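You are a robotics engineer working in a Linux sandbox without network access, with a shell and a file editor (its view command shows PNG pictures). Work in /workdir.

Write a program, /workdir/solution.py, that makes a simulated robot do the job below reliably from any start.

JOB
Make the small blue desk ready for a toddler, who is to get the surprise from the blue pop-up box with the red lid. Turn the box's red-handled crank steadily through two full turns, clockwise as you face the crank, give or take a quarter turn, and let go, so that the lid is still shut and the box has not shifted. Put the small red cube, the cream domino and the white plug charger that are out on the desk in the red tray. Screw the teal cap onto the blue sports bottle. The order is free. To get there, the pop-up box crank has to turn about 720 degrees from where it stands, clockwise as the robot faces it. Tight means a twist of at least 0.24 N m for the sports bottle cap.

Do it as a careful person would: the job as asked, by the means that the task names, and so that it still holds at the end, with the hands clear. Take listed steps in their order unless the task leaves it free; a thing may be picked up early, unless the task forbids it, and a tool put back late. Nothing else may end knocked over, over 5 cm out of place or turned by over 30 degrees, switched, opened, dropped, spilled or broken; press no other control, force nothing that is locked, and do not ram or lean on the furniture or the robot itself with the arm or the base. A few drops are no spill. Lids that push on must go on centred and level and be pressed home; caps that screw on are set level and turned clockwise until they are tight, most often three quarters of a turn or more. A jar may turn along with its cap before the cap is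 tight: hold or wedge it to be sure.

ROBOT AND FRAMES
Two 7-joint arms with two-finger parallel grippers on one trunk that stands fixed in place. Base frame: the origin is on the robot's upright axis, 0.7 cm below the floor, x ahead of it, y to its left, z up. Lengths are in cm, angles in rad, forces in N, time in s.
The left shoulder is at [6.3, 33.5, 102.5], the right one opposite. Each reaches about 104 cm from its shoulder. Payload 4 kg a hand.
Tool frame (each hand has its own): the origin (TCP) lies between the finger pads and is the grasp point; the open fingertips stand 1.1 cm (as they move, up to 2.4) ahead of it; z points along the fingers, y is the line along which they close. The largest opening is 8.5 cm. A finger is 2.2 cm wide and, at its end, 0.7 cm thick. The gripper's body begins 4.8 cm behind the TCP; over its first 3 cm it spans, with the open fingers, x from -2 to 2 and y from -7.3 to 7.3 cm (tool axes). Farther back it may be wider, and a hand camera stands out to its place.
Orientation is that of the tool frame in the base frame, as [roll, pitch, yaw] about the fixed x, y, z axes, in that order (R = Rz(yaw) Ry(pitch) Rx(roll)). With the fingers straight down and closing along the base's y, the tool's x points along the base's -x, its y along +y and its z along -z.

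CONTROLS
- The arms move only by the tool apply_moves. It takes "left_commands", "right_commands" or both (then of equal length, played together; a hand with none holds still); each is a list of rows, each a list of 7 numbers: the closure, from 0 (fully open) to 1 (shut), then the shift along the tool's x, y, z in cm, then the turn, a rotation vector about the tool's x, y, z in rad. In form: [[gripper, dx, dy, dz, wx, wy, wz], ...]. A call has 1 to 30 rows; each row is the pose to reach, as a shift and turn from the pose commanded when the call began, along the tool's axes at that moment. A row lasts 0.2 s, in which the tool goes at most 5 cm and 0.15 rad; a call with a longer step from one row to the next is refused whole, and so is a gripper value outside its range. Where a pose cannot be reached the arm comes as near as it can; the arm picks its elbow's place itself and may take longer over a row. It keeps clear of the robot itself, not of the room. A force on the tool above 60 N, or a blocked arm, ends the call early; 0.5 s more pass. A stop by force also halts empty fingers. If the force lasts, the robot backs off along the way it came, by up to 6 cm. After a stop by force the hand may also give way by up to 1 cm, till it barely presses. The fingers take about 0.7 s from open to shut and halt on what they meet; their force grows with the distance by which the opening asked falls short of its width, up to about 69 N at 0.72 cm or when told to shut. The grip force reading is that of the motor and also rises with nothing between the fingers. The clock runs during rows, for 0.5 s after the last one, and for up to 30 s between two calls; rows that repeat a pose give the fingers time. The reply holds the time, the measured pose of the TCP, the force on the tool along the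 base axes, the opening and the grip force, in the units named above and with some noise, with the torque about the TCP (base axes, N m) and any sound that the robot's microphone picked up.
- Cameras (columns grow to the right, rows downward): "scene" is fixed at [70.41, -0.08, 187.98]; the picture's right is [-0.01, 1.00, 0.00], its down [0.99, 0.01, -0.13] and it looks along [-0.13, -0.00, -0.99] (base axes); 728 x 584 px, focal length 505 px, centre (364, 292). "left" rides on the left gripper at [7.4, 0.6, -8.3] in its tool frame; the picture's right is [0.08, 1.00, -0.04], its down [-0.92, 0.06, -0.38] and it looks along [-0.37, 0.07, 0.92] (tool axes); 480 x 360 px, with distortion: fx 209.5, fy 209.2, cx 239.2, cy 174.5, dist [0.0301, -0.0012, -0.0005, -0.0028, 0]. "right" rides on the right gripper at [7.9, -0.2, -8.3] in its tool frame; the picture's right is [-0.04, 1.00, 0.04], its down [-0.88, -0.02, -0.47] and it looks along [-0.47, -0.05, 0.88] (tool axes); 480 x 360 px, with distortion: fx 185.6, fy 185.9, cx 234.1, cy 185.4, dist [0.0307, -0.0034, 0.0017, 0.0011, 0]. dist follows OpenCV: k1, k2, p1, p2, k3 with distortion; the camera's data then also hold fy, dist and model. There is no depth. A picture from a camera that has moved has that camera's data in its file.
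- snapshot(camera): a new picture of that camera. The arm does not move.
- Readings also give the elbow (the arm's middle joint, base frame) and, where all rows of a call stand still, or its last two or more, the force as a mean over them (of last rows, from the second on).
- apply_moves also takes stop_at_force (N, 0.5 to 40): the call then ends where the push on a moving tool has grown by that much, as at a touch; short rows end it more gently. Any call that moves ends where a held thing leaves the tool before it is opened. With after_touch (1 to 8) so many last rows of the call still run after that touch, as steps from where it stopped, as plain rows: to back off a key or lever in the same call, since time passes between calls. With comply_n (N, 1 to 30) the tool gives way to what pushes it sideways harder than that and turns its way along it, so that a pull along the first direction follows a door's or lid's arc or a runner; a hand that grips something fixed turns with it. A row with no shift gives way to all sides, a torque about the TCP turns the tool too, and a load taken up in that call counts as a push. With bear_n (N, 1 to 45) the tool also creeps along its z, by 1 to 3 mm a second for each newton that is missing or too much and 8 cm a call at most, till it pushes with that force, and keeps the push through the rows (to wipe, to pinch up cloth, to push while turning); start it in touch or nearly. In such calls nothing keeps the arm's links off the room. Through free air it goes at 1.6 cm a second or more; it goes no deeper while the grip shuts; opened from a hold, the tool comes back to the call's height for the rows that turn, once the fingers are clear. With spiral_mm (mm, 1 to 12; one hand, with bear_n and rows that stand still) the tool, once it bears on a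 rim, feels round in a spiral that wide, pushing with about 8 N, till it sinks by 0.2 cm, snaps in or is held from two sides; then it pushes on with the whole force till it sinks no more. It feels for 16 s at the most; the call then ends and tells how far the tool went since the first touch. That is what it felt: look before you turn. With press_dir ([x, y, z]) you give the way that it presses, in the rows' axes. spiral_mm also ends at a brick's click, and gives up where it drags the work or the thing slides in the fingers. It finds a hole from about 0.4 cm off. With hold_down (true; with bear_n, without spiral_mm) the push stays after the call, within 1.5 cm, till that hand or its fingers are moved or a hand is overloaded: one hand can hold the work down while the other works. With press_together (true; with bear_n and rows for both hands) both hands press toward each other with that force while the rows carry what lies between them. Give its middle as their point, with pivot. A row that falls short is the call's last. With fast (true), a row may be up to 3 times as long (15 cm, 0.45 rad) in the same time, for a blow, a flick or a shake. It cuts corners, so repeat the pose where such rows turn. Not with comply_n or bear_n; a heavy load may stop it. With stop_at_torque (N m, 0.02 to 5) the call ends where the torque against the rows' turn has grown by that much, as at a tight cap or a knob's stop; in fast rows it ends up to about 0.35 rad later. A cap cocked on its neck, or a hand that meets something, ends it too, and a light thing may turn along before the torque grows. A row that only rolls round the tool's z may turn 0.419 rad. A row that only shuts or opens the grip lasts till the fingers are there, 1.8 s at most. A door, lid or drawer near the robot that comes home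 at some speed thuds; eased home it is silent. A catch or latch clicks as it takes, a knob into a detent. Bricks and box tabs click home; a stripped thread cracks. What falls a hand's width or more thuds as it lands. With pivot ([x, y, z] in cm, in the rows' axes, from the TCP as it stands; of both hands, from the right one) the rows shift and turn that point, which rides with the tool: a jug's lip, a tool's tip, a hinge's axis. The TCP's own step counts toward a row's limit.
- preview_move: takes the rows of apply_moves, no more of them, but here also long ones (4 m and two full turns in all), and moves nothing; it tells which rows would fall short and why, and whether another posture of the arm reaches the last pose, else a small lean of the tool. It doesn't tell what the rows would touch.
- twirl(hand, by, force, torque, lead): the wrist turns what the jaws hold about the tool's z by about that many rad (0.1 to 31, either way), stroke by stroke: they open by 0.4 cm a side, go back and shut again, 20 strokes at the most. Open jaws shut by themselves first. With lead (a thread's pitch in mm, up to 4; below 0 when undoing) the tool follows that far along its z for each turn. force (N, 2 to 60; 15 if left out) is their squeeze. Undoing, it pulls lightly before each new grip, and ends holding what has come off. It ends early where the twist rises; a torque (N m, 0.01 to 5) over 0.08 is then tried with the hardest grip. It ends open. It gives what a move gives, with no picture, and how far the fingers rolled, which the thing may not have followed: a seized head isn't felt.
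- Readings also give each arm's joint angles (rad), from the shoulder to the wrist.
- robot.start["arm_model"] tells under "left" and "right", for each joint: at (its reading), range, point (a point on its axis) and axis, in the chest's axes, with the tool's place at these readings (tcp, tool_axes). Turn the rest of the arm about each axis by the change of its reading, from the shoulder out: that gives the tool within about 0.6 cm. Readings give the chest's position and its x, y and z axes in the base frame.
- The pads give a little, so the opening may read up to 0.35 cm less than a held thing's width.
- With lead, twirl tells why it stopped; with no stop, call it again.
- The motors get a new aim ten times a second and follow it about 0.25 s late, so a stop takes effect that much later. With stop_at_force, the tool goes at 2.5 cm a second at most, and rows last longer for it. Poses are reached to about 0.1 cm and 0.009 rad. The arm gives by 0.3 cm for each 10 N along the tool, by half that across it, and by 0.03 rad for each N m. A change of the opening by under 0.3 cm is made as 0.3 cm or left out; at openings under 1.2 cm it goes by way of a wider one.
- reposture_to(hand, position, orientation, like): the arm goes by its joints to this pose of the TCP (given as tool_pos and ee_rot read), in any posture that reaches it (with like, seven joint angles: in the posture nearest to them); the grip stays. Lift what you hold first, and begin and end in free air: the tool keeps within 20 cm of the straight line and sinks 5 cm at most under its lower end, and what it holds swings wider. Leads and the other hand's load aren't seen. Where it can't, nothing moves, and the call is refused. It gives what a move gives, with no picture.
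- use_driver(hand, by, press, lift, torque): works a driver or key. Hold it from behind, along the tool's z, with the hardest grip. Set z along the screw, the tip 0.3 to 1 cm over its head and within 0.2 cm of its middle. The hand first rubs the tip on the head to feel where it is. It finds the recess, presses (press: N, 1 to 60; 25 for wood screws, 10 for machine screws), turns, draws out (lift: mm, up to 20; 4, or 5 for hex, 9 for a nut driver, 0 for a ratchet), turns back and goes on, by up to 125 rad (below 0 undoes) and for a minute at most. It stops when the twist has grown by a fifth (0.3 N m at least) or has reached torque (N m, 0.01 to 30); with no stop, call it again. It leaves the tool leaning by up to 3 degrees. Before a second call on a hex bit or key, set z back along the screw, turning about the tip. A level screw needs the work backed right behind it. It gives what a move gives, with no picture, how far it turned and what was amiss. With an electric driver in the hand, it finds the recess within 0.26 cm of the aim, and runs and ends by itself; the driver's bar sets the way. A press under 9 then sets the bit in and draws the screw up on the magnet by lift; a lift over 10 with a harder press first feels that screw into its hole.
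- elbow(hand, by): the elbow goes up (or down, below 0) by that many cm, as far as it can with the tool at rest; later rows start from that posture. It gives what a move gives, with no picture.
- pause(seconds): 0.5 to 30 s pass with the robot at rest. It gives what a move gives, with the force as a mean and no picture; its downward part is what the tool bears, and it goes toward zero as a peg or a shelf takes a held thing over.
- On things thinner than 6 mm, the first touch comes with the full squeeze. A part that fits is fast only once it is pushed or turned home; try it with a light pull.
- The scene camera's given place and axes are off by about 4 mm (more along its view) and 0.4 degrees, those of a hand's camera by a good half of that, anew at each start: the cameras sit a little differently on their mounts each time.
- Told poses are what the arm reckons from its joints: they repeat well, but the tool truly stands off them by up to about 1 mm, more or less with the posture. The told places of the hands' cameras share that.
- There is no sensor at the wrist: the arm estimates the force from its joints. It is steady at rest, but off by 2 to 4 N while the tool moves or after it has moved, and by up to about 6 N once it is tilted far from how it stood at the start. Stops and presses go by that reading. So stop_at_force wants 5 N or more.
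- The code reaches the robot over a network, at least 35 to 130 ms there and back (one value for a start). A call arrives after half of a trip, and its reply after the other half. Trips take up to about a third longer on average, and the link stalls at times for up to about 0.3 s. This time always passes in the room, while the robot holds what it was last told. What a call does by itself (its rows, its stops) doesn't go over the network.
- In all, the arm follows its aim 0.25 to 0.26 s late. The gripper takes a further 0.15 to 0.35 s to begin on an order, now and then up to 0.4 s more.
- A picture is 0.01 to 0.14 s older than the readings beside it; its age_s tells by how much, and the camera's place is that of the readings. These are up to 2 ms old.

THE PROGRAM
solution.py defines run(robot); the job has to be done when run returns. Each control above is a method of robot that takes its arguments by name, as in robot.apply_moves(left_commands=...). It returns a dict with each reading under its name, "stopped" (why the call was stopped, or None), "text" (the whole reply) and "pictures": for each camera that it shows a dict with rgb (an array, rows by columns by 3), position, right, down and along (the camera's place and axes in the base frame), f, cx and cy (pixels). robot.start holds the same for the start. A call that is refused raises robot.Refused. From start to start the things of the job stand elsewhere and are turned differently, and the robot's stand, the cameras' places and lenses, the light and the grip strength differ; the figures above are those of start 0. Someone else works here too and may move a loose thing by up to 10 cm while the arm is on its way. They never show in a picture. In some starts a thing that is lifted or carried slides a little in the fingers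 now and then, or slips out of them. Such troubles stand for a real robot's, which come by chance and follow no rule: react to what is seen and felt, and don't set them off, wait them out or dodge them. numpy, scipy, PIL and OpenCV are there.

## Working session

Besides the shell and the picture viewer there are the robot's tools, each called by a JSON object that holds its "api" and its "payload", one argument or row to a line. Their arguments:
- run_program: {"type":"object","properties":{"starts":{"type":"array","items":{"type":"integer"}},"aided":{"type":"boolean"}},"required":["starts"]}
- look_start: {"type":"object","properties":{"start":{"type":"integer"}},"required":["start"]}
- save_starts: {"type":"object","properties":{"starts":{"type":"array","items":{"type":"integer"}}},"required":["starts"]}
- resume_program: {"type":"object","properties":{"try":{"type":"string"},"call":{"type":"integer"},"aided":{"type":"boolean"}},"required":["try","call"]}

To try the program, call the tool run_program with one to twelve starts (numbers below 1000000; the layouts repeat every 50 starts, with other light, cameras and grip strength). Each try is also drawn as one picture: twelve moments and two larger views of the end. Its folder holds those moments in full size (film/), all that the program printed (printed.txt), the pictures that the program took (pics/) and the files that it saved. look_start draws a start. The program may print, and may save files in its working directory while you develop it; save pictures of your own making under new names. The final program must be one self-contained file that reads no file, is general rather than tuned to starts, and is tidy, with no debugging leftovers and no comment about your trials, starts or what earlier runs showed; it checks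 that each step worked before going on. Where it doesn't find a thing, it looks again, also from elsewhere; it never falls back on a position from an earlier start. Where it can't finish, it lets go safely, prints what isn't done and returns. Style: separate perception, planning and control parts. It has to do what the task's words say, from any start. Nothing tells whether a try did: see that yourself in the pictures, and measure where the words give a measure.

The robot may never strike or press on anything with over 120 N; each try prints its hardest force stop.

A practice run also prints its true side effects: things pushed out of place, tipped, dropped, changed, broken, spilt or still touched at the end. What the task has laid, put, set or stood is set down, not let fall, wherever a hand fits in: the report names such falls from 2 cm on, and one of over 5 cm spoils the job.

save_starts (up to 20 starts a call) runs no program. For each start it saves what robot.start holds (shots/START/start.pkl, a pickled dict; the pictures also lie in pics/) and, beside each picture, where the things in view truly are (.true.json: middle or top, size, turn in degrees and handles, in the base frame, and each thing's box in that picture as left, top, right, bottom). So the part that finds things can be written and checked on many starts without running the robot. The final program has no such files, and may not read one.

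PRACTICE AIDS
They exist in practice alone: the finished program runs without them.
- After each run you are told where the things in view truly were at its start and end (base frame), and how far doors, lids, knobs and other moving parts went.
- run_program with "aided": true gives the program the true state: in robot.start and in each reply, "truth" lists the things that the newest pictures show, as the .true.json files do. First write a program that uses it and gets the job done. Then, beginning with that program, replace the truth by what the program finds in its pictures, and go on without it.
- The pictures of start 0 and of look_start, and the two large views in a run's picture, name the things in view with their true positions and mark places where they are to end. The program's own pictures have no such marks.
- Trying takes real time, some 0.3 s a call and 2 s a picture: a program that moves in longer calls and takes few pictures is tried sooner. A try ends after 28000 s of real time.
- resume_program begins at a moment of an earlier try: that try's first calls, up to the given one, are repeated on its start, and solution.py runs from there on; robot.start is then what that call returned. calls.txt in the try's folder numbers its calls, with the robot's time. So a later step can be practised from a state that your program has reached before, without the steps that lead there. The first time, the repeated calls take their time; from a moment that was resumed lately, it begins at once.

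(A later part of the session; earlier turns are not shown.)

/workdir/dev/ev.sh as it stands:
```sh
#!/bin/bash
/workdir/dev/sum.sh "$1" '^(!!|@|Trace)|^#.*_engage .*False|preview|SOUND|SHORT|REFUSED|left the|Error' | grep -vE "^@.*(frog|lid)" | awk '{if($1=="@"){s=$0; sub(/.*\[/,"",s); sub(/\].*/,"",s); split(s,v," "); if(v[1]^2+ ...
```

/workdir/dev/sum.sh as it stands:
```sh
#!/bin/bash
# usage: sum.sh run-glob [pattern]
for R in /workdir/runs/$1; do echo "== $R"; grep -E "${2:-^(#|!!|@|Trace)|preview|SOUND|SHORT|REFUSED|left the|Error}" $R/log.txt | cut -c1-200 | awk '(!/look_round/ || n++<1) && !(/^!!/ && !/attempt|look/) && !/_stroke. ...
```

{"api": "run_program", "payload": {
  "starts": [118,151,20,21,22,23,24,25,26,27]
}}

```text
start 118: the program ran to its end; ended at 547 s after 301 calls; force stops 0; side effects: none; picture: runs/029_start118/film.png
truly, at the start (base frame, cm): pop-up box crank middle [43.4, -32.3, 86.0], turned to 0.0 degrees (shut 0.0, open 360.0); cube block middle [70.7, -23.5, 77.3], turned -132.0 degrees; domino tray middle [48.4, -9.3, 77.1], turned 126.0 degrees; domino middle [66.2, -8.4, 76.2], turned 134.0 degrees; domino tray top [48.4, -9.3, 76.2], turned 126.0 degrees; plug charger middle [54.9, 9.3, 77.0], turned 45.0 degrees; sports bottle middle [71.2, -40.9, 88.8], turned 167.0 degrees; pop-up box lid middle [53.0, -33.2, 90.0], turned to 0.5 degrees (shut 0.0, open 115.0)
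truly, at the end (base frame, cm): pop-up box crank middle [43.4, -32.3, 86.0], turned to 721.3 degrees (shut 0.0, open 360.0); cube block middle [48.9, -10.0, 77.7], turned 125.0 degrees; domino tray middle [48.4, -9.3, 77.1], turned 126.0 degrees; domino middle [51.3, -13.7, 76.6], turned -144.0 degrees; domino tray top [48.4, -9.3, 76.2], turned 126.0 degrees; plug charger middle [46.2, -5.9, 77.4], turned 35.0 degrees; sports bottle middle [71.2, -40.8, 88.8], turned 168.0 degrees; pop-up box lid middle [53.0, -33.2, 89.9], turned to 0.0 degrees (shut 0.0, open 115.0); sports bottle cap middle [71.3, -40.6, 102.6], turned 81.0 degrees; pop-up box middle [53.0, -33.4, 82.7], turned 173.0 degrees
truly, parts that move: pop-up box crank turns from 0 (shut) to 360 (open) degrees: 0 at the start, 0 to 721.3 on the way, 721.3 at the end; pop-up box lid turns from 0 (shut) to 115 (open) degrees: 0.5 at the start, 0 to 0.5 on the way, 0 at the end; small desk drawer slides from 0 (shut) to 320 (open) mm: 0 at the start, 0 to 0 on the way, 0 at the end; pop-up box frog slides from 0 (shut) to 107 (open) mm: 1.1 at the start, 1.1 to 1.1 on the way, 1.1 at the end
The desk is ready.

start 151: the program ran to its end; ended at 610 s after 324 calls; force stops 0; side effects: none; picture: runs/029_start151/film.png
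truly, at the start (base frame, cm): pop-up box crank middle [52.3, 17.8, 75.9], turned to 0.0 degrees (shut 0.0, open 360.0); cube block middle [81.6, 26.9, 68.3], turned 119.0 degrees; domino tray middle [64.8, 34.7, 68.0], turned -152.0 degrees; domino middle [60.0, 55.8, 67.2], turned 143.0 degrees; domino tray top [64.8, 34.7, 67.2], turned -152.0 degrees; plug charger middle [52.8, 52.9, 68.0], turned -26.0 degrees; sports bottle middle [85.1, 4.9, 78.9], turned 47.0 degrees; pop-up box lid middle [60.7, 18.6, 79.4], turned to 0.5 degrees (shut 0.0, open 115.0); sports bottle cap middle [59.3, -0.7, 69.4], turned -86.0 degrees
truly, at the end (base frame, cm): pop-up box crank middle [52.6, 17.3, 75.9], turned to 730.6 degrees (shut 0.0, open 360.0); cube block middle [66.0, 35.3, 68.6], turned 179.0 degrees; domino tray middle [64.8, 34.7, 68.0], turned -152.0 degrees; domino middle [70.0, 37.4, 67.6], turned 118.0 degrees; domino tray top [64.8, 34.7, 67.2], turned -152.0 degrees; plug charger middle [61.1, 32.7, 68.4], turned 119.0 degrees; sports bottle middle [84.9, 4.6, 78.9], turned 58.0 degrees
truly, parts that move: pop-up box crank turns from 0 (shut) to 360 (open) degrees: 0 at the start, 0 to 730.6 on the way, 730.6 at the end; pop-up box lid turns from 0 (shut) to 115 (open) degrees: 0.5 at the start, 0 to 0.5 on the way, 0 at the end; small desk drawer slides from 0 (shut) to 281 (open) mm: 0 at the start, 0 to 0 on the way, 0 at the end; white drawer tower third drawer slides from 0 (shut) to 188 (open) mm: 0 at the start, 0 to 0 on the way, 0 at the end; pop-up box frog slides from 0 (shut) to 94 (open) mm: 1 at the start, 1 to 1 on the way, 1 at the end
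Setback in putting the bottle back: the bottle slid in the fingers.
The desk is ready.

start 20: the program ran to its end; ended at 742 s after 401 calls; force stops 0; side effects: none; picture: runs/029_start20/film.png
truly, at the start (base frame, cm): pop-up box crank middle [52.2, -20.3, 77.4], turned to 0.0 degrees (shut 0.0, open 360.0); cube block middle [73.9, -27.3, 69.6], turned 69.0 degrees; domino tray middle [62.8, 3.4, 69.3], turned 65.0 degrees; domino middle [56.4, -7.5, 68.6], turned 74.0 degrees; domino tray top [62.8, 3.4, 68.6], turned 65.0 degrees; plug charger middle [64.4, 17.6, 69.3], turned -111.0 degrees; sports bottle middle [74.6, -36.0, 80.2], turned -164.0 degrees; pop-up box lid middle [60.7, -20.1, 80.9], turned to 0.5 degrees (shut 0.0, open 115.0); pop-up box middle [60.7, -20.3, 74.4], turned 180.0 degrees; sports bottle cap middle [57.8, -39.5, 70.7], turned -90.0 degrees
truly, at the end (base frame, cm): pop-up box crank middle [52.3, -20.2, 77.4], turned to 721.9 degrees (shut 0.0, open 360.0); cube block middle [64.0, 2.3, 69.9], turned 140.0 degrees; domino tray middle [63.0, 3.5, 69.3], turned 65.0 degrees; domino middle [61.8, -0.5, 68.9], turned -40.0 degrees; domino tray top [63.0, 3.5, 68.6], turned 65.0 degrees; plug charger middle [64.5, 6.7, 69.6], turned 155.0 degrees; sports bottle middle [74.5, -35.9, 80.2], turned -173.0 degrees; sports bottle cap middle [74.6, -36.0, 92.9], turned -51.0 degrees
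truly, parts that move: pop-up box crank turns from 0 (shut) to 360 (open) degrees: 0 at the start, 0 to 721.9 on the way, 721.9 at the end; pop-up box lid turns from 0 (shut) to 115 (open) degrees: 0.5 at the start, -0 to 0.5 on the way, 0.1 at the end; small desk drawer slides from 0 (shut) to 284 (open) mm: 0 at the start, 0 to 0 on the way, 0 at the end; pop-up box frog slides from 0 (shut) to 95 (open) mm: 1.1 at the start, 1 to 1.1 on the way, 1.1 at the end
Setback in putting the charger in the tray: the charger isn't where it was.
Setback in screwing the cap onto the bottle: the neck and the cap aren't both to be seen.
Setback in screwing the cap onto the bottle: the right hand lost what it held.
The desk is ready.

start 21: the program ran to its end; ended at 696 s after 399 calls; force stops 0; side effects: none; picture: runs/029_start21/film.png
truly, at the start (base frame, cm): pop-up box crank middle [53.4, -17.5, 79.2], turned to 0.0 degrees (shut 0.0, open 360.0); cube block middle [75.6, -5.5, 71.2], turned 100.0 degrees; domino tray middle [59.3, 4.9, 70.9], turned 68.0 degrees; domino middle [74.0, 7.5, 70.1], turned -160.0 degrees; domino tray top [59.3, 4.9, 70.1], turned 68.0 degrees; plug charger middle [63.3, 20.8, 70.9], turned 98.0 degrees; sports bottle middle [86.0, -28.6, 81.9], turned -131.0 degrees; pop-up box lid middle [62.2, -17.5, 82.8], turned to 0.5 degrees (shut 0.0, open 115.0)
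truly, at the end (base frame, cm): pop-up box crank middle [53.5, -17.5, 79.2], turned to 721.0 degrees (shut 0.0, open 360.0); cube block middle [59.6, 5.5, 71.5], turned 68.0 degrees; domino tray middle [59.3, 4.9, 70.9], turned 68.0 degrees; domino middle [61.0, 9.1, 70.5], turned 157.0 degrees; domino tray top [59.3, 4.9, 70.1], turned 68.0 degrees; plug charger middle [57.8, 0.8, 71.2], turned 157.0 degrees; sports bottle middle [86.2, -28.7, 81.9], turned -128.0 degrees
truly, parts that move: pop-up box crank turns from 0 (shut) to 360 (open) degrees: 0 at the start, 0 to 721 on the way, 721 at the end; pop-up box lid turns from 0 (shut) to 115 (open) degrees: 0.5 at the start, 0 to 0.5 on the way, 0 at the end; small desk drawer slides from 0 (shut) to 293 (open) mm: 0 at the start, 0 to 0 on the way, 0 at the end; pop-up box frog slides from 0 (shut) to 98 (open) mm: 1.1 at the start, 1 to 1.1 on the way, 1.1 at the end
Setback in putting the domino in the tray: the domino isn't where it was.
Setback in screwing the cap onto the bottle: the neck and the cap aren't both to be seen.
Setback in screwing the cap onto the bottle: the neck and the cap aren't both to be seen.
The desk is ready.

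start 22: the program ran to its end; ended at 731 s after 413 calls; force stops 0; side effects: none; picture: runs/029_start22/film.png
truly, at the start (base frame, cm): pop-up box crank middle [51.6, -28.5, 78.9], turned to 0.0 degrees (shut 0.0, open 360.0); cube block middle [68.3, -37.4, 70.9], turned 37.0 degrees; domino tray middle [61.0, -8.7, 70.6], turned 8.0 degrees; domino middle [71.1, 1.8, 69.9], turned -173.0 degrees; domino tray top [61.0, -8.7, 69.9], turned 8.0 degrees; plug charger middle [73.0, 6.1, 70.6], turned -6.0 degrees; sports bottle middle [72.6, -54.8, 81.5], turned 120.0 degrees; pop-up box lid middle [60.4, -28.8, 82.4], turned to 0.5 degrees (shut 0.0, open 115.0)
truly, at the end (base frame, cm): pop-up box crank middle [51.9, -27.1, 78.8], turned to 734.5 degrees (shut 0.0, open 360.0); cube block middle [62.4, -8.1, 71.2], turned 68.0 degrees; domino tray middle [61.1, -8.6, 70.6], turned 8.0 degrees; domino middle [66.7, -7.7, 70.2], turned 98.0 degrees; domino tray top [61.1, -8.6, 69.9], turned 8.0 degrees; plug charger middle [56.8, -9.1, 71.0], turned -82.0 degrees; sports bottle middle [72.5, -54.9, 81.6], turned 120.0 degrees; sports bottle cap middle [72.6, -55.1, 94.3], turned -64.0 degrees
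truly, parts that move: pop-up box crank turns from 0 (shut) to 360 (open) degrees: 0 at the start, 0 to 734.5 on the way, 734.5 at the end; pop-up box lid turns from 0 (shut) to 115 (open) degrees: 0.5 at the start, 0 to 0.5 on the way, 0 at the end; small desk drawer slides from 0 (shut) to 291 (open) mm: 0 at the start, 0 to 0 on the way, 0 at the end; pop-up box frog slides from 0 (shut) to 97 (open) mm: 1 at the start, 1 to 1 on the way, 1 at the end
Setback in screwing the cap onto the bottle: the bottle slid in the fingers.
The desk is ready.

start 23: the program ran to its end; ended at 597 s after 337 calls; force stops 0; side effects: none; picture: runs/029_start23/film.png
truly, at the start (base frame, cm): pop-up box crank middle [54.5, -3.5, 77.2], turned to 0.0 degrees (shut 0.0, open 360.0); cube block middle [80.9, -13.0, 69.4], turned 24.0 degrees; domino tray middle [60.3, 18.9, 69.2], turned -49.0 degrees; domino middle [69.8, 36.7, 68.4], turned -16.0 degrees; domino tray top [60.3, 18.9, 68.4], turned -49.0 degrees; plug charger middle [55.5, 30.8, 69.1], turned -118.0 degrees; sports bottle middle [90.5, -17.1, 80.1], turned 112.0 degrees; pop-up box lid middle [63.1, -3.6, 80.7], turned to 0.5 degrees (shut 0.0, open 115.0); pop-up box middle [63.1, -3.8, 74.2], turned 178.0 degrees
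truly, at the end (base frame, cm): pop-up box crank middle [54.5, -3.7, 77.2], turned to 725.3 degrees (shut 0.0, open 360.0); cube block middle [59.8, 19.2, 69.8], turned 132.0 degrees; domino tray middle [60.4, 18.7, 69.2], turned -49.0 degrees; domino middle [57.6, 21.8, 68.7], turned 41.0 degrees; domino tray top [60.4, 18.7, 68.4], turned -49.0 degrees; plug charger middle [63.1, 16.0, 69.5], turned -139.0 degrees; sports bottle middle [90.6, -17.1, 80.1], turned 110.0 degrees
truly, parts that move: pop-up box crank turns from 0 (shut) to 360 (open) degrees: 0 at the start, 0 to 725.3 on the way, 725.3 at the end; pop-up box lid turns from 0 (shut) to 115 (open) degrees: 0.5 at the start, 0 to 0.5 on the way, 0 at the end; small desk drawer slides from 0 (shut) to 286 (open) mm: 0 at the start, 0 to 0 on the way, 0 at the end; pop-up box frog slides from 0 (shut) to 95 (open) mm: 1 at the start, 1 to 1 on the way, 1 at the end
Setback in screwing the cap onto the bottle: the bottle slid in the fingers.
The desk is ready.

start 24: the program ran to its end; ended at 547 s after 296 calls; force stops 0; side effects: none; picture: runs/029_start24/film.png
truly, at the start (base frame, cm): pop-up box crank middle [48.4, 6.2, 75.4], turned to 0.0 degrees (shut 0.0, open 360.0); cube block middle [69.7, -1.9, 67.7], turned -2.0 degrees; domino tray middle [57.7, 22.3, 67.5], turned 144.0 degrees; domino middle [50.6, 35.4, 66.7], turned 168.0 degrees; domino tray top [57.7, 22.3, 66.7], turned 144.0 degrees; plug charger middle [55.8, 39.3, 67.4], turned -3.0 degrees; sports bottle middle [87.5, -11.9, 77.6], turned -119.0 degrees; pop-up box lid middle [56.8, 6.3, 78.8], turned to 0.5 degrees (shut 0.0, open 115.0); sports bottle cap middle [53.9, -12.8, 68.7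], turned -90.0 degrees; pop-up box middle [56.8, 6.1, 72.4], turned 180.0 degrees
truly, at the end (base frame, cm): pop-up box crank middle [48.5, 6.0, 75.4], turned to 722.9 degrees (shut 0.0, open 360.0); cube block middle [57.2, 22.8, 68.1], turned -82.0 degrees; domino tray middle [57.7, 22.3, 67.5], turned 144.0 degrees; domino middle [52.9, 25.8, 67.1], turned 53.0 degrees; domino tray top [57.7, 22.3, 66.7], turned 144.0 degrees; plug charger middle [61.4, 19.8, 67.8], turned 53.0 degrees; sports bottle middle [87.6, -11.8, 77.6], turned -119.0 degrees
truly, parts that move: pop-up box crank turns from 0 (shut) to 360 (open) degrees: 0 at the start, 0 to 722.9 on the way, 722.9 at the end; pop-up box lid turns from 0 (shut) to 115 (open) degrees: 0.5 at the start, 0 to 0.5 on the way, 0 at the end; small desk drawer slides from 0 (shut) to 281 (open) mm: 0 at the start, 0 to 0 on the way, 0 at the end; pop-up box frog slides from 0 (shut) to 94 (open) mm: 1 at the start, 1 to 1 on the way, 1 at the end
The desk is ready.

start 25: the program ran to its end; ended at 571 s after 318 calls; force stops 0; side effects: none; picture: runs/029_start25/film.png
truly, at the start (base frame, cm): pop-up box crank middle [40.8, -30.5, 85.9], turned to 0.0 degrees (shut 0.0, open 360.0); cube block middle [56.3, -21.5, 77.3], turned -143.0 degrees; domino tray middle [65.4, -18.6, 77.1], turned -47.0 degrees; domino middle [100.9, -30.0, 76.2], turned 154.0 degrees; domino tray top [65.4, -18.6, 76.2], turned -47.0 degrees; plug charger middle [79.3, -9.8, 77.0], turned -153.0 degrees; sports bottle middle [60.6, -65.6, 89.0], turned -180.0 degrees; pop-up box lid middle [47.6, -37.0, 89.8], turned to 0.5 degrees (shut 0.0, open 115.0); pop-up box middle [47.5,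 -37.2, 82.6], turned 135.0 degrees; sports bottle cap middle [30.3, -50.0, 78.5], turned -135.0 degrees
truly, at the end (base frame, cm): pop-up box crank middle [40.6, -30.8, 85.9], turned to 729.6 degrees (shut 0.0, open 360.0); cube block middle [60.5, -13.2, 77.7], turned 133.0 degrees; domino tray middle [65.4, -18.6, 77.1], turned -47.0 degrees; domino middle [100.9, -30.0, 76.2], turned 154.0 degrees; domino tray top [65.4, -18.6, 76.2], turned -47.0 degrees; plug charger middle [68.6, -21.8, 77.4], turned -137.0 degrees; sports bottle middle [60.3, -65.6, 89.0], turned 179.0 degrees; sports bottle cap middle [60.5, -65.7, 103.0], turned -27.0 degrees; pop-up box lid middle [47.8, -37.0, 89.7], turned to 0.0 degrees (shut 0.0, open 115.0); pop-up box middle [47.6, -37.2, 82.6], turned 135.0 degrees
truly, parts that move: pop-up box crank turns from 0 (shut) to 360 (open) degrees: 0 at the start, 0 to 729.6 on the way, 729.6 at the end; pop-up box lid turns from 0 (shut) to 115 (open) degrees: 0.5 at the start, 0 to 0.5 on the way, 0 at the end; small desk drawer slides from 0 (shut) to 315 (open) mm: 0 at the start, 0 to 0 on the way, 0 at the end; pop-up box frog slides from 0 (shut) to 105 (open) mm: 1.1 at the start, 1.1 to 1.1 on the way, 1.1 at the end
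Setback in putting the domino in the tray: there is no way for the hands to do it.
Setback in putting the domino in the tray: there is no way for the hands to do it.
Setback in putting the domino in the tray: there is no way for the hands to do it.
Setback in putting the domino in the tray: there is no way for the hands to do it.
Setback in putting the domino in the tray: there is no way for the hands to do it.
Setback in putting the domino in the tray: there is no way for the hands to do it.
Setback in putting the domino in the tray: there is no way for the hands to do it.
Setback in putting the domino in the tray: there is no way for the hands to do it.
Setback in putting the domino in the tray: there is no way for the hands to do it.
Not done: putting the domino in the tray.

start 26: the program ran to its end; ended at 603 s after 343 calls; force stops 0; side effects: none; picture: runs/029_start26/film.png
truly, at the start (base frame, cm): pop-up box crank middle [55.8, -16.3, 74.5], turned to 0.0 degrees (shut 0.0, open 360.0); cube block middle [73.1, -23.5, 66.9], turned 36.0 degrees; domino tray middle [68.5, 2.7, 66.7], turned 3.0 degrees; domino middle [75.1, 19.1, 66.0], turned 105.0 degrees; domino tray top [68.5, 2.7, 66.0], turned 3.0 degrees; plug charger middle [66.7, 17.5, 66.7], turned -14.0 degrees; sports bottle middle [82.9, -41.1, 76.8], turned -12.0 degrees; pop-up box lid middle [64.1, -16.9, 77.9], turned to 0.5 degrees (shut 0.0, open 115.0); sports bottle cap middle [59.7, -35.4, 68.0], turned -95.0 degrees; pop-up box middle [64.1, -17.1, 71.6], turned 175.0 degrees
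truly, at the end (base frame, cm): pop-up box crank middle [55.9, -16.1, 74.5], turned to 717.9 degrees (shut 0.0, open 360.0); cube block middle [67.8, 2.7, 67.3], turned -57.0 degrees; domino tray middle [68.4, 2.7, 66.7], turned 3.0 degrees; domino middle [64.4, 2.6, 66.3], turned 93.0 degrees; domino tray top [68.4, 2.7, 66.0], turned 3.0 degrees; plug charger middle [72.6, 3.3, 67.0], turned -72.0 degrees; sports bottle middle [82.9, -41.2, 76.8], turned -10.0 degrees
truly, parts that move: pop-up box crank turns from 0 (shut) to 360 (open) degrees: 0 at the start, 0 to 717.9 on the way, 717.9 at the end; pop-up box lid turns from 0 (shut) to 115 (open) degrees: 0.5 at the start, 0 to 0.5 on the way, 0 at the end; small desk drawer slides from 0 (shut) to 276 (open) mm: 0 at the start, 0 to 0 on the way, 0 at the end; pop-up box frog slides from 0 (shut) to 92 (open) mm: 1 at the start, 0.9 to 1 on the way, 1 at the end
Setback in screwing the cap onto the bottle: the bottle slid in the fingers.
The desk is ready.

start 27: the program ran to its end; ended at 558 s after 320 calls; force stops 0; side effects: none; picture: runs/029_start27/film.png
truly, at the start (base frame, cm): pop-up box crank middle [51.3, -16.5, 78.8], turned to 0.0 degrees (shut 0.0, open 360.0); cube block middle [80.7, -15.7, 70.9], turned -173.0 degrees; domino tray middle [64.1, 1.5, 70.7], turned -21.0 degrees; domino middle [64.4, 17.9, 69.9], turned -148.0 degrees; domino tray top [64.1, 1.5, 69.9], turned -21.0 degrees; plug charger middle [55.7, 19.1, 70.6], turned -122.0 degrees; sports bottle middle [86.4, -41.8, 81.0], turned 128.0 degrees; pop-up box lid middle [60.0, -17.0, 82.4], turned to 0.5 degrees (shut 0.0, open 115.0); pop-up box middle [60.0, -17.1, 75.7], turned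 176.0 degrees; sports bottle cap middle [55.6, -36.3, 71.9], turned -94.0 degrees
truly, at the end (base frame, cm): pop-up box crank middle [51.4, -16.4, 78.8], turned to 720.5 degrees (shut 0.0, open 360.0); cube block middle [64.8, 1.2, 71.3], turned 159.0 degrees; domino tray middle [64.1, 1.5, 70.7], turned -21.0 degrees; domino middle [60.1, 3.1, 70.2], turned 70.0 degrees; domino tray top [64.1, 1.5, 69.9], turned -21.0 degrees; plug charger middle [68.1, -0.3, 71.0], turned -110.0 degrees; sports bottle middle [86.5, -41.8, 81.0], turned 126.0 degrees
truly, parts that move: pop-up box crank turns from 0 (shut) to 360 (open) degrees: 0 at the start, 0 to 720.5 on the way, 720.5 at the end; pop-up box lid turns from 0 (shut) to 115 (open) degrees: 0.5 at the start, 0 to 0.5 on the way, 0 at the end; small desk drawer slides from 0 (shut) to 289 (open) mm: 0 at the start, 0 to 0 on the way, 0 at the end; pop-up box frog slides from 0 (shut) to 96 (open) mm: 1 at the start, 1 to 1 on the way, 1 at the end
The desk is ready.
```

View /workdir/runs/029_start25/film.png

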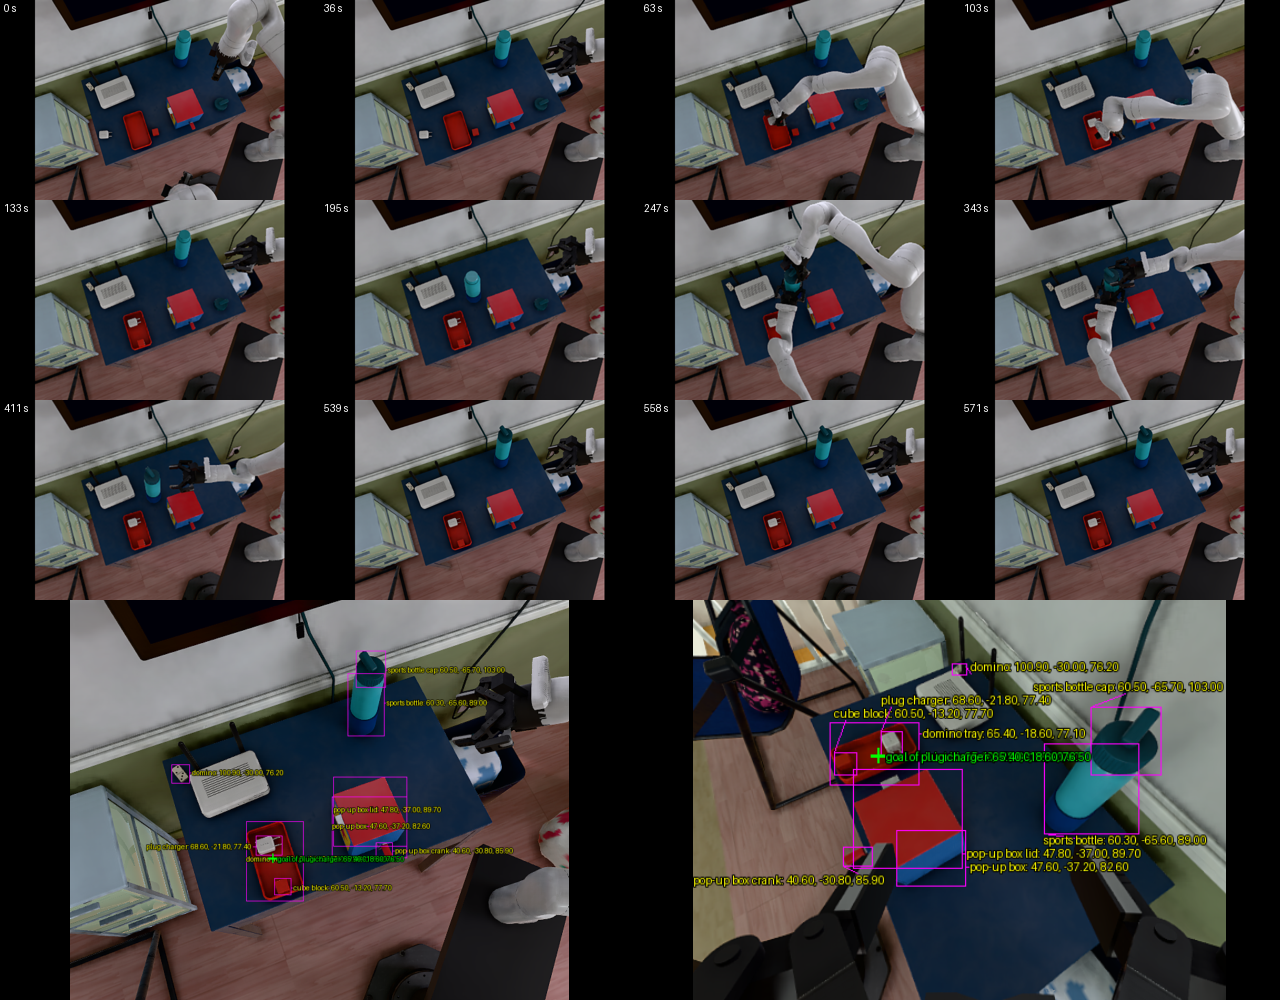

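```bash
cd /workdir && dev/ev.sh '029_*'; sed -n 1,400p src/c_planning.py
```

```text
== /workdir/runs/029_start118
== /workdir/runs/029_start151
!! 257 attempt the bottle slid in the fingers
== /workdir/runs/029_start20
!! 39 attempt the charger isn't where it was
!! 163 attempt the neck and the cap aren't both to be seen
    191 R move<_try_travel<travel<_holding_cap t 357.5 [58.95, -36.56, 82.94] F [0.3, 3.1, -1.8] Tz -0.16 -0.15 w 0.0 23.5 J -0.5 0.8 -0.1 1.8 -1.1 0.
!! 197 attempt the right hand lost what it held
== /workdir/runs/029_start21
!! 12 attempt the domino isn't where it was
!! 156 attempt the neck and the cap aren't both to be seen
!! 200 attempt the neck and the cap aren't both to be seen
== /workdir/runs/029_start22
!! 107 attempt the bottle slid in the fingers
== /workdir/runs/029_start23
!! 100 attempt the bottle slid in the fingers
    130 reposture_to REFUSED it found no way there; nothing moved
== /workdir/runs/029_start24
== /workdir/runs/029_start25
!! 5 attempt there is no way for the hands to do it
!! 8 attempt there is no way for the hands to do it
!! 11 attempt there is no way for the hands to do it
    209 SHORT right hand out of reach, approached as far as the arm can: row 1 (row 1: the arm can't take that pose from this posture; short by 0.0 cm
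!! 300 attempt there is no way for the hands to do it
!! 303 attempt there is no way for the hands to do it
!! 306 attempt there is no way for the hands to do it
!! 309 attempt there is no way for the hands to do it
!! 312 attempt there is no way for the hands to do it
!! 315 attempt there is no way for the hands to do it
== /workdir/runs/029_start26
    72 preview right hand would fall short: row 4, 5 (row 4: joint 7 at its end (1 is at the shoulder); short by 1.0 cm and 0.07 rad; another posture 
!! 106 attempt the bottle slid in the fingers
== /workdir/runs/029_start27
# =============================================================================
# Planning: reach, clearance, grasps and paths
# =============================================================================

SIDES = {"left": 1.0, "right": -1.0}
UPPER_ARM, FOREARM, HAND_LENGTH = 42.1, 31.4, 31.0
NEAREST_WRIST, FARTHEST_WRIST = 26.5, 72.0
FULL_OPENING = 8.5
FINGER_HALF_WIDTH, FINGER_THICKNESS = 1.1, 0.75
LOOK_DISTANCE = 8.0
CARRY_HEIGHT = 3.2
THIN = 1.5
SIDE_GRIP_TILT = 80 * DEG
CAP_GRIP_TILTS = np.array([25, 35, 45, 52, 60]) * DEG
CAP_LIFT = 4.0
FIRST_TURN = 35 * DEG


def other_side(side):
    return "left" if side == "right" else "right"


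def shoulder(side):
    return np.array([6.3, 33.5 * SIDES[side], 102.5])


def outward(side, point):
    return bearing(point - shoulder(side))


def wrist_of(pose):
    return pose.p - HAND_LENGTH * pose.axes[:, 2]


def tip_lead(opening):
    """How far the fingertips stand ahead of the TCP; they close along an arc."""
    return np.sqrt(5.715 ** 2 - (opening / 2 - 0.5) ** 2) * 0.93 - 2.9


def lowest_tip(pose, opening):
    """The height of the lowest corner of the fingertips."""
    return pose.p[2] + pose.axes[2, 2] * tip_lead(opening) - FINGER_HALF_WIDTH * abs(pose.axes[2, 0])


@lru_cache(maxsize=None)
def _hand_balls(opening):
    tip, half = tip_lead(opening), opening / 2
    balls = []
    for side in (-1, 1):
        for back in np.linspace(0.3, 3.6, 6):
            r = 0.33 + 0.08 * back
            balls += [(x * (1.15 - r), side * (half + r), tip - back, r) for x in (-1, 0, 1)]
        links = [((half + 2.2, tip - 5.6), (5.6 + 0.1 * opening, tip - 10.6), 0.95),
                 ((half + 0.8, tip - 4.5), (1.3, -7.7), 0.8)]
        for start, end, r in links:
            balls += [(x * (2 - r), side * y, z, r)
                      for y, z in np.linspace(start, end, 5) for x in (-1, 1)]
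        balls += [(7.7, side * 0.9, -9.6, 1.9)]
        balls += [(5.4, side * 2.2, z, 2.6) for z in (-13.5, -16.5)]
    balls += [(0, y, -6.8, 2.0) for y in (-1.8, 0, 1.8)]
    balls += [(0, 0, z, 4.0) for z in (-11, -13.5)]
    balls += [(x, y, -8.7, 1.2) for x, y in product((-3.4, 0, 3.4), repeat=2) if x or y]
    balls += [(x, y, z, 1.9) for x, y, z in product((-2.9, 2.9), (-2.9, 2.9), (-11, -14))]
    balls += [(0, 0, z, 4.9) for z in np.linspace(-17, -HAND_LENGTH, 5)]
    balls = np.array(balls)
    return Balls(balls[:, :3], balls[:, 3])


def hand_balls(opening):
    """Fingers, gripper, camera and wrist in tool axes."""
    return _hand_balls(round(float(min(opening, FULL_OPENING)), 1))


def loaded_hand(opening, pose, solid):
    """The hand together with a solid that it has gripped at pose."""
    skin = pose.to_tool(solid.skin())
    return hand_balls(opening).joined(Balls(skin, np.zeros(len(skin))))


def elbow_up(side, wrist):
    """Azimuth, shoulder pitch and elbow bend that put the wrist there."""
    reach = wrist - shoulder(side)
    span = np.clip(np.linalg.norm(reach), UPPER_ARM - FOREARM + 1, UPPER_ARM + FOREARM - 0.01)
    lift = np.arccos((UPPER_ARM ** 2 + span ** 2 - FOREARM ** 2) / (2 * UPPER_ARM * span))
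    bend = np.arccos((span ** 2 - UPPER_ARM ** 2 - FOREARM ** 2) / (2 * UPPER_ARM * FOREARM))
    return bearing(reach), np.arctan2(np.hypot(*reach[:2]), reach[2]) - lift, bend


def posture(side, pose):
    """Joint angles for a pose, with the elbow up and the wrist least twisted."""
    azimuth, pitch, bend = elbow_up(side, wrist_of(pose))
    forearm = yaw_matrix(azimuth) @ turn_about((0, 1, 0), pitch + bend)
    m = forearm.T @ pose.axes @ yaw_matrix(np.pi)
    roll, spin = np.arctan2(m[1, 2], m[0, 2]), np.arctan2(m[2, 1], -m[2, 0])
    flex = np.arccos(np.clip(m[2, 2], -1, 1))
    if abs(roll) + abs(spin) > np.pi:
        roll, flex, spin = wrap(roll + np.pi), -flex, wrap(spin + np.pi)
    sign = SIDES[side]
    return np.array([-sign * azimuth, pitch, 0.0, bend, sign * roll, flex, sign * spin])


def strain(side, pose):
    """How awkward a pose is for an arm: about 0 if easy, infinite if out of reach."""
    wrist = wrist_of(pose)
    span = np.linalg.norm(wrist - shoulder(side))
    trunk = min(apart(wrist, shoulder(each)) for each in SIDES)
    if not NEAREST_WRIST <= span <= FARTHEST_WRIST or (trunk < 16 and wrist[2] < 120):
        return np.inf
    roll, flex, spin = np.abs(posture(side, pose)[4:])
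    if flex > 1.95 or spin > 2.7:
        return np.inf
    return (max(0, span - 67) / 4 + max(0, 33 - span) / 5 + max(0, 24 - trunk) / 8
            + 3 * max(0, flex - 1.6) + max(0, spin - 1.6) + 0.1 * (roll + spin))


def elbow_of(side, pose):
    azimuth, pitch, _ = elbow_up(side, wrist_of(pose))
    return shoulder(side) + UPPER_ARM * (heading(azimuth) * np.sin(pitch) + UP * np.cos(pitch))


def arm_balls(side, poses, hand):
    """Hand and forearm at these poses, in the base frame."""
    centres = []
    for pose in poses:
        centres += [pose.to_base(hand.centres), np.linspace(wrist_of(pose), elbow_of(side, pose), 7)]
    return Balls(np.vstack(centres), np.tile(np.r_[hand.radii, [5.5] * 7], len(poses)))


def clearances(side, poses, hand, obstacles):
    """The gap between the arm and the nearest obstacle at each pose."""
    arm = arm_balls(side, poses, hand)
    gaps = np.min([each.distance(arm.centres) for each in obstacles], axis=0) - arm.radii
    return gaps.reshape(len(poses), -1).min(axis=1)


def clearance(side, poses, hand, obstacles):
    return float(clearances(side, poses, hand, obstacles).min())


def by_cost(options):
    """Pairs of (cost, plan) in order, leaving out impossible ones."""
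    return sorted((each for each in options if np.isfinite(each[0])), key=lambda each: each[0])


def cheapest_first(options):
    return [plan for _, plan in by_cost(options)]


def rest_pose(side, target):
    """A pose in front of the desk from which the hand's camera looks at target."""
    place = np.array([38.0, 30.0 * SIDES[side] + 0.5 * target[1], 117.0])
    return Pose(place, hand_axes(0.7 * bearing(target - place), 52 * DEG))


def straight_wrist_pose(side):
    """A pose in front of the shoulder from which the wrist can bend either way."""
    return Pose(shoulder(side) + (44.0, 0.0, 21.0), hand_axes(0.0, 75 * DEG))


def ready_pose(side, pose, desk, obstacles):
    """A pose of the same attitude in free air on the arm's own side, where it can change its posture."""
    options = []
    for x, y, z in product((35, 45, 55, 62), (15, 25, 35, 45), (42, 50)):
        ready = Pose(np.array([x, y * SIDES[side] + 0.3 * desk.foot[1], desk.top[2] + z]), pose.axes)
        change = np.abs(posture(side, ready) - posture(side, pose)).max()
        gap = clearance(side, [ready], hand_balls(FULL_OPENING), obstacles)
        options.append((strain(side, ready) + change + 0.2 * max(0, 15 - gap), ready))
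    return min(options, key=lambda each: each[0])[1]


def lookout_poses(world):
    """Poses over the desk from which to see behind the tall things."""
    depth, width, height = world.desk.size
    for along, across in product((-0.25, 0.05), (-0.3, 0.0, 0.3)):
        place = world.desk.to_base((along * depth, across * width, height + 37))
        options = []
        for side, tilt in product(SIDES, (25 * DEG, 40 * DEG, 55 * DEG)):
            pose = Pose(place, hand_axes(outward(side, place), tilt))
            if clearance(side, [pose], hand_balls(FULL_OPENING), world.obstacles()) > 2:
                options.append((strain(side, pose) + tilt + apart(place, shoulder(side)) / 50, (side, pose)))
        yield from cheapest_first(options)[:1]


def halfway_round(side, start, goal):
    """A pose between two others whose wrist keeps well away from the shoulder."""
    axes = start.axes @ Rotation.from_rotvec(start.turn_to(goal) / 2).as_matrix()
    wrist = (wrist_of(start) + wrist_of(goal)) / 2
    wrist = wrist + heading(outward(side, wrist)) * max(0, 32 - apart(wrist, shoulder(side)))
    pose = Pose(wrist + HAND_LENGTH * axes[:, 2], axes)
    is_backward = abs(wrap(pose.azimuth - outward(side, pose.p))) > 2.2
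    return pose.swung(pose.p, np.pi) if is_backward else pose


def within_reach(side, pose):
    """The pose, drawn in on the level as far as the arm needs."""
    wrist = wrist_of(pose)
    most = np.sqrt(max(FARTHEST_WRIST ** 2 - (wrist[2] - shoulder(side)[2]) ** 2, 0))
    return pose.shifted(heading(outward(side, wrist)) * min(0, most - apart(wrist, shoulder(side))))


def candidate_ways(side, start, goal, desk, lift_cost):
    """Ways from start to goal, straight, by a detour or at a greater height; short and low ones first."""
    depth, width, height = desk.size
    halfway = halfway_round(side, start, goal)
    vias = [None, halfway.p, (start.p + goal.p) / 2]
    vias += [desk.to_base((u * depth, v * width, 0))
             for u, v in product((-0.5, -0.3, -0.1, 0.1, 0.25), np.linspace(-0.45, 0.45, 7))]
    low, high = sorted((start.p[2], goal.p[2]))
    levels = [None] + [z for z in high + np.array([0, 2, 4, 7, 12, 18, 26, 34]) if z < height + 56]
    options = []
    for via, level in product(vias, levels):
        way = [start, goal]
        if level is not None:
            way[1:1] = [within_reach(side, Pose(at_height(pose.p, level), pose.axes)) for pose in (start, goal)]
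        if via is not None:
            way.insert(len(way) // 2, Pose(at_height(via, level or (low + high) / 2), halfway.axes))
        length = sum(np.linalg.norm(b.p - a.p) for a, b in zip(way, way[1:]))
        lift = (level or high) - high
        over_edge = 0 if via is None else max(0, desk.flat_distance(via) + 4)
        options.append((length + lift_cost * (lift + over_edge) + 2 * (via is not None), way))
    return cheapest_first(options)


def routes(side, start, goal, hand, obstacles, desk, is_low):
    """Clear ways from start to goal as lists of poses; roomy ones come first, and low ones if asked."""
    margin, lift_cost = (1.2, 4.0) if is_low else (2.5, 0.0)
    at_ends = clearances(side, [start, goal], hand, obstacles)

    def keeps(gap, poses):
        from_ends = cdist([pose.p[:2] for pose in poses], [start.p[:2], goal.p[:2]])
        wanted = np.minimum((at_ends - 0.3 + 0.15 * from_ends).min(axis=1), gap)
        return (clearances(side, poses, hand, obstacles) > wanted).all()

    narrow = []
    for way in candidate_ways(side, start, goal, desk, lift_cost):
        poses = interpolate(way, 2.0, 0.12)
        spans = np.linalg.norm([wrist_of(pose) - shoulder(side) for pose in poses], axis=1)
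        if spans.min() < NEAREST_WRIST - 1 or spans.max() > FARTHEST_WRIST + 0.7 or not keeps(0.5, poses[::5]):
            continue
        if keeps(margin, poses):
            yield way[1:]
        elif keeps(0.5, poses):
            narrow.append(way[1:])
    yield from narrow


def escape(side, pose, hand, obstacles):
    """The end of the freest short way out of a tight place; None if the hand is free already."""
    if clearance(side, [pose], hand, obstacles) > 1.2:
        return None
    ends = [pose.shifted(-6 * pose.axes[:, 2]), pose.raised(6), backed_off(pose, 6)]
    return max(ends, key=lambda end: clearances(side, interpolate([pose, end], 1.0, 1.0), hand, obstacles).sum()
               - min(strain(side, end), 20))


# --- Small things into the tray ----------------------------------------------

class Grasp(NamedTuple):
    """Fingers that come askew meet the thing at an opening that exceeds its width by excess."""
    side: str
    pose: Pose
    above: Pose
    opening: float
    width: float
    skew: float = 0.0
    excess: float = 0.0


def pinch_pose(body, azimuth, tilt, lean, width, opening):
    """The pose at which the pads close on the middle of a small block."""
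    height = body.size[2]
    gap = 0.12 if height < THIN else 0.3 * height
    tip_height = (gap * (1 - 1.5 * abs(lean)) * np.cos(tilt) ** 2 + FINGER_HALF_WIDTH * abs(np.sin(tilt))
                  + opening / 2 * abs(np.sin(lean)))
    rise = height / 2 - tip_height
    ahead = np.tan(tilt) * rise if rise >= 0 or tilt == 0 else np.clip(-rise / np.tan(tilt), -0.8, 0.8)
    axes = hand_axes(azimuth, tilt, lean)
    tip = body.foot + UP * tip_height + heading(azimuth) * ahead
    return Pose(tip - axes[:, 2] * tip_lead(width), axes)


def item_grasps(world, item):
    """Clear grasps of a small thing with their costs.

    Where room is short the fingers may come askew; the thing then turns as they close.
    """
    obstacles = world.obstacles(item.name)
    tall = [each for each in obstacles if each.size[2] > 5]
    tilts = np.array([0, -7, 15, -15, 30, -30, 42, 54]) * DEG
    leans = np.array([0] if item.body.size[2] < THIN else [0, 7, -7, 14, -14, 21, -21]) * DEG
    skews = np.array([0, 16, -16, 30, -30]) * DEG
    options = []
    for skew, side, quarter, tilt, lean, spare in product(skews, SIDES, range(4), tilts, leans, (2.0, 1.1)):
        length, width = np.roll(item.body.size[:2], quarter)
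        opening = width * np.cos(skew) + min(length, 3.5) * abs(np.sin(skew)) + spare
        jams = abs(np.tan(skew)) > 0.6 * length / width - 0.02
        misses = opening * abs(np.sin(lean)) > 0.62 * item.body.size[2]
        if jams or misses or opening > FULL_OPENING or (item.pins and quarter % 2):
            continue
        body = item.turned(skew).body
        pose = pinch_pose(body, body.yaw + quarter * np.pi / 2, tilt, lean, width, opening)
        above = pose.shifted(-LOOK_DISTANCE * pose.axes[:, 2])
        effort = strain(side, pose)
        if np.isfinite(effort):
            effort = max(effort, strain(side, above), strain(side, pose.raised(4)))
        if not np.isfinite(effort):
            continue
        way = interpolate([above, pose, pose.raised(4)], 2.0, 1.0)
        gap = clearance(side, [above] + way, hand_balls(opening), obstacles)
        closing = hand_balls(width).joined(hand_balls((width + opening) / 2))
        if gap < 0.15 or clearance(side, [pose], closing, obstacles) < 0:
            continue
        sight = np.linspace(above.to_base(np.array([7.7, 0, -8.3])), body.top, 15)
        hidden = min(each.distance(sight).min() for each in tall) < 1.5
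        cost = (effort + 1.2 * abs(tilt) + 0.5 * (tilt < 0) + 10 * abs(lean) + 7 * abs(skew) + 2 * hidden
                + 2.5 * max(0, 1.3 - gap) + (2 - spare) + 0.3 * max(0, width - length))
        options.append((cost, Grasp(side, pose, above, opening, width, skew, opening - spare - width)))
    return by_cost(options)


def freeing_shifts(world, item):
    """Clear straight ways on which a thing slides away from the tall things, each with the room at its end."""
    obstacles, whole = world.obstacles(item.name), item.whole
    tall = [each for each in obstacles if each.size[2] > 5]

    def room(shift):
        return np.min([each.distance(circle(whole.middle + shift, 7)) for each in tall], axis=0).mean()

    for angle, far in product(np.arange(0, 360, 22.5) * DEG, (3.0, 6.0, 10.0)):
        shift = far * heading(world.box.yaw + angle)
        track = np.vstack([whole.skin() + shift * share for share in np.linspace(0.1, 1, 10)])
        if (room(shift) > room(0) + 0.4 and world.desk.flat_distance(track).max() < -2
                and min(each.distance(track).min() for each in obstacles) > 0.3):
            yield shift, room(shift)


def plan_pushes(world, item):
    """A hand and the poses at both ends of a push with shut fingers that frees a hemmed-in thing, best first."""
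    obstacles, whole, shut = world.obstacles(item.name), item.whole, hand_balls(0)
    attitudes = [hand_axes(world.box.yaw + swing * DEG, tilt * DEG) @ yaw_matrix(spin * DEG)
                 for swing, tilt, spin in product(range(-135, 136, 15), (0, 15, 30, 45, 56, 66), (0, -90, 90))]
    options = []
    for (shift, room), side, axes in product(freeing_shifts(world, item), SIDES, attitudes):
        along = shift / np.linalg.norm(shift)
        behind = np.abs(whole.to_own(whole.foot + along)) @ whole.size / 2 + 1.8
        tip = whole.foot - along * behind + UP * (0.25 + np.abs(axes[2, :2]) @ (FINGER_HALF_WIDTH, FINGER_THICKNESS))
        start = Pose(tip - axes[:, 2] * tip_lead(0), axes)
        end = start.shifted(shift + 0.9 * along)
        way = [start.raised(5), start, end, end.raised(5)]
        effort = max(strain(side, pose) for pose in way) if np.isfinite(strain(side, start)) else np.inf
        if np.isfinite(effort) and clearance(side, [start], shut, obstacles + [world.desk, whole]) > 0.15:
            gap = clearance(side, way[:1] + interpolate(way, 2.5, 1.0), shut, obstacles)
            if gap > 0.15:
                cost = effort + 2 * axes[2, 2] + 2 * max(0, 1.3 - gap) - 0.8 * min(room, 8)
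                options.append((cost, (side, start, end)))
    return cheapest_first(options)


def moved_with(pose, solid, target):
    """Where the hand is once the solid that it took at pose stands as target."""
    return pose.swung(solid.foot, target.yaw - solid.yaw).shifted(target.foot - solid.foot)


def tray_spots(world, item, is_last):
    """Free places on the tray's floor with their costs; the middle is kept for the last thing."""
    inner, whole = world.tray.inner, item.whole
    others = [each.whole for each in world.items.values() if each.name != item.name]
    options = []
    for along, across, turn in product(np.linspace(-0.36, 0.36, 17), (0, -0.15, 0.15), range(24)):
        foot = inner.to_base((along * inner.size[0], across * inner.size[1], 0))
        spot = Solid(foot, whole.size, inner.yaw + turn * 15 * DEG)
        skin = spot.skin()
        gap = min([-inner.flat_distance(skin).max() - 0.25]
                  + [each.flat_distance(skin).min() for each in others])
        if gap < 0.25:
            continue
        free_middle = (np.sign(along) * inner.to_own(skin)[:, 0]).min() if along else -whole.size[0] / 2
        overhang = max(0, world.desk.flat_distance(foot) + 2)
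        cost = 2 * max(0, 1.0 - gap) + abs(across) + overhang
        options.append((cost - (0.2 * gap if is_last else 0.5 * free_middle), spot))
    return by_cost(options)


def desk_spots(world, item):
    """Free places on the desk, nearer to the tray, where a thing can be gripped anew."""
    depth, width, height = world.desk.size
    obstacles = world.obstacles(item.name)
    options = []
    for u, v in product(np.linspace(-0.35, 0.2, 6), np.linspace(-0.4, 0.4, 13)):
        foot = world.desk.to_base((u * depth, v * width, height))
        gap = min(each.distance(foot + UP) for each in obstacles)
        if gap > 6 and apart(foot, item.body.foot) > 6:
            cost = max(apart(foot, shoulder(side)) for side in SIDES) / 5 - min(gap, 10) / 2
            options += [(cost, Solid(foot, item.whole.size, turn * np.pi / 4)) for turn in range(8)]
    return by_cost(options)


def release_opening(width):
    return width + 0.8
```

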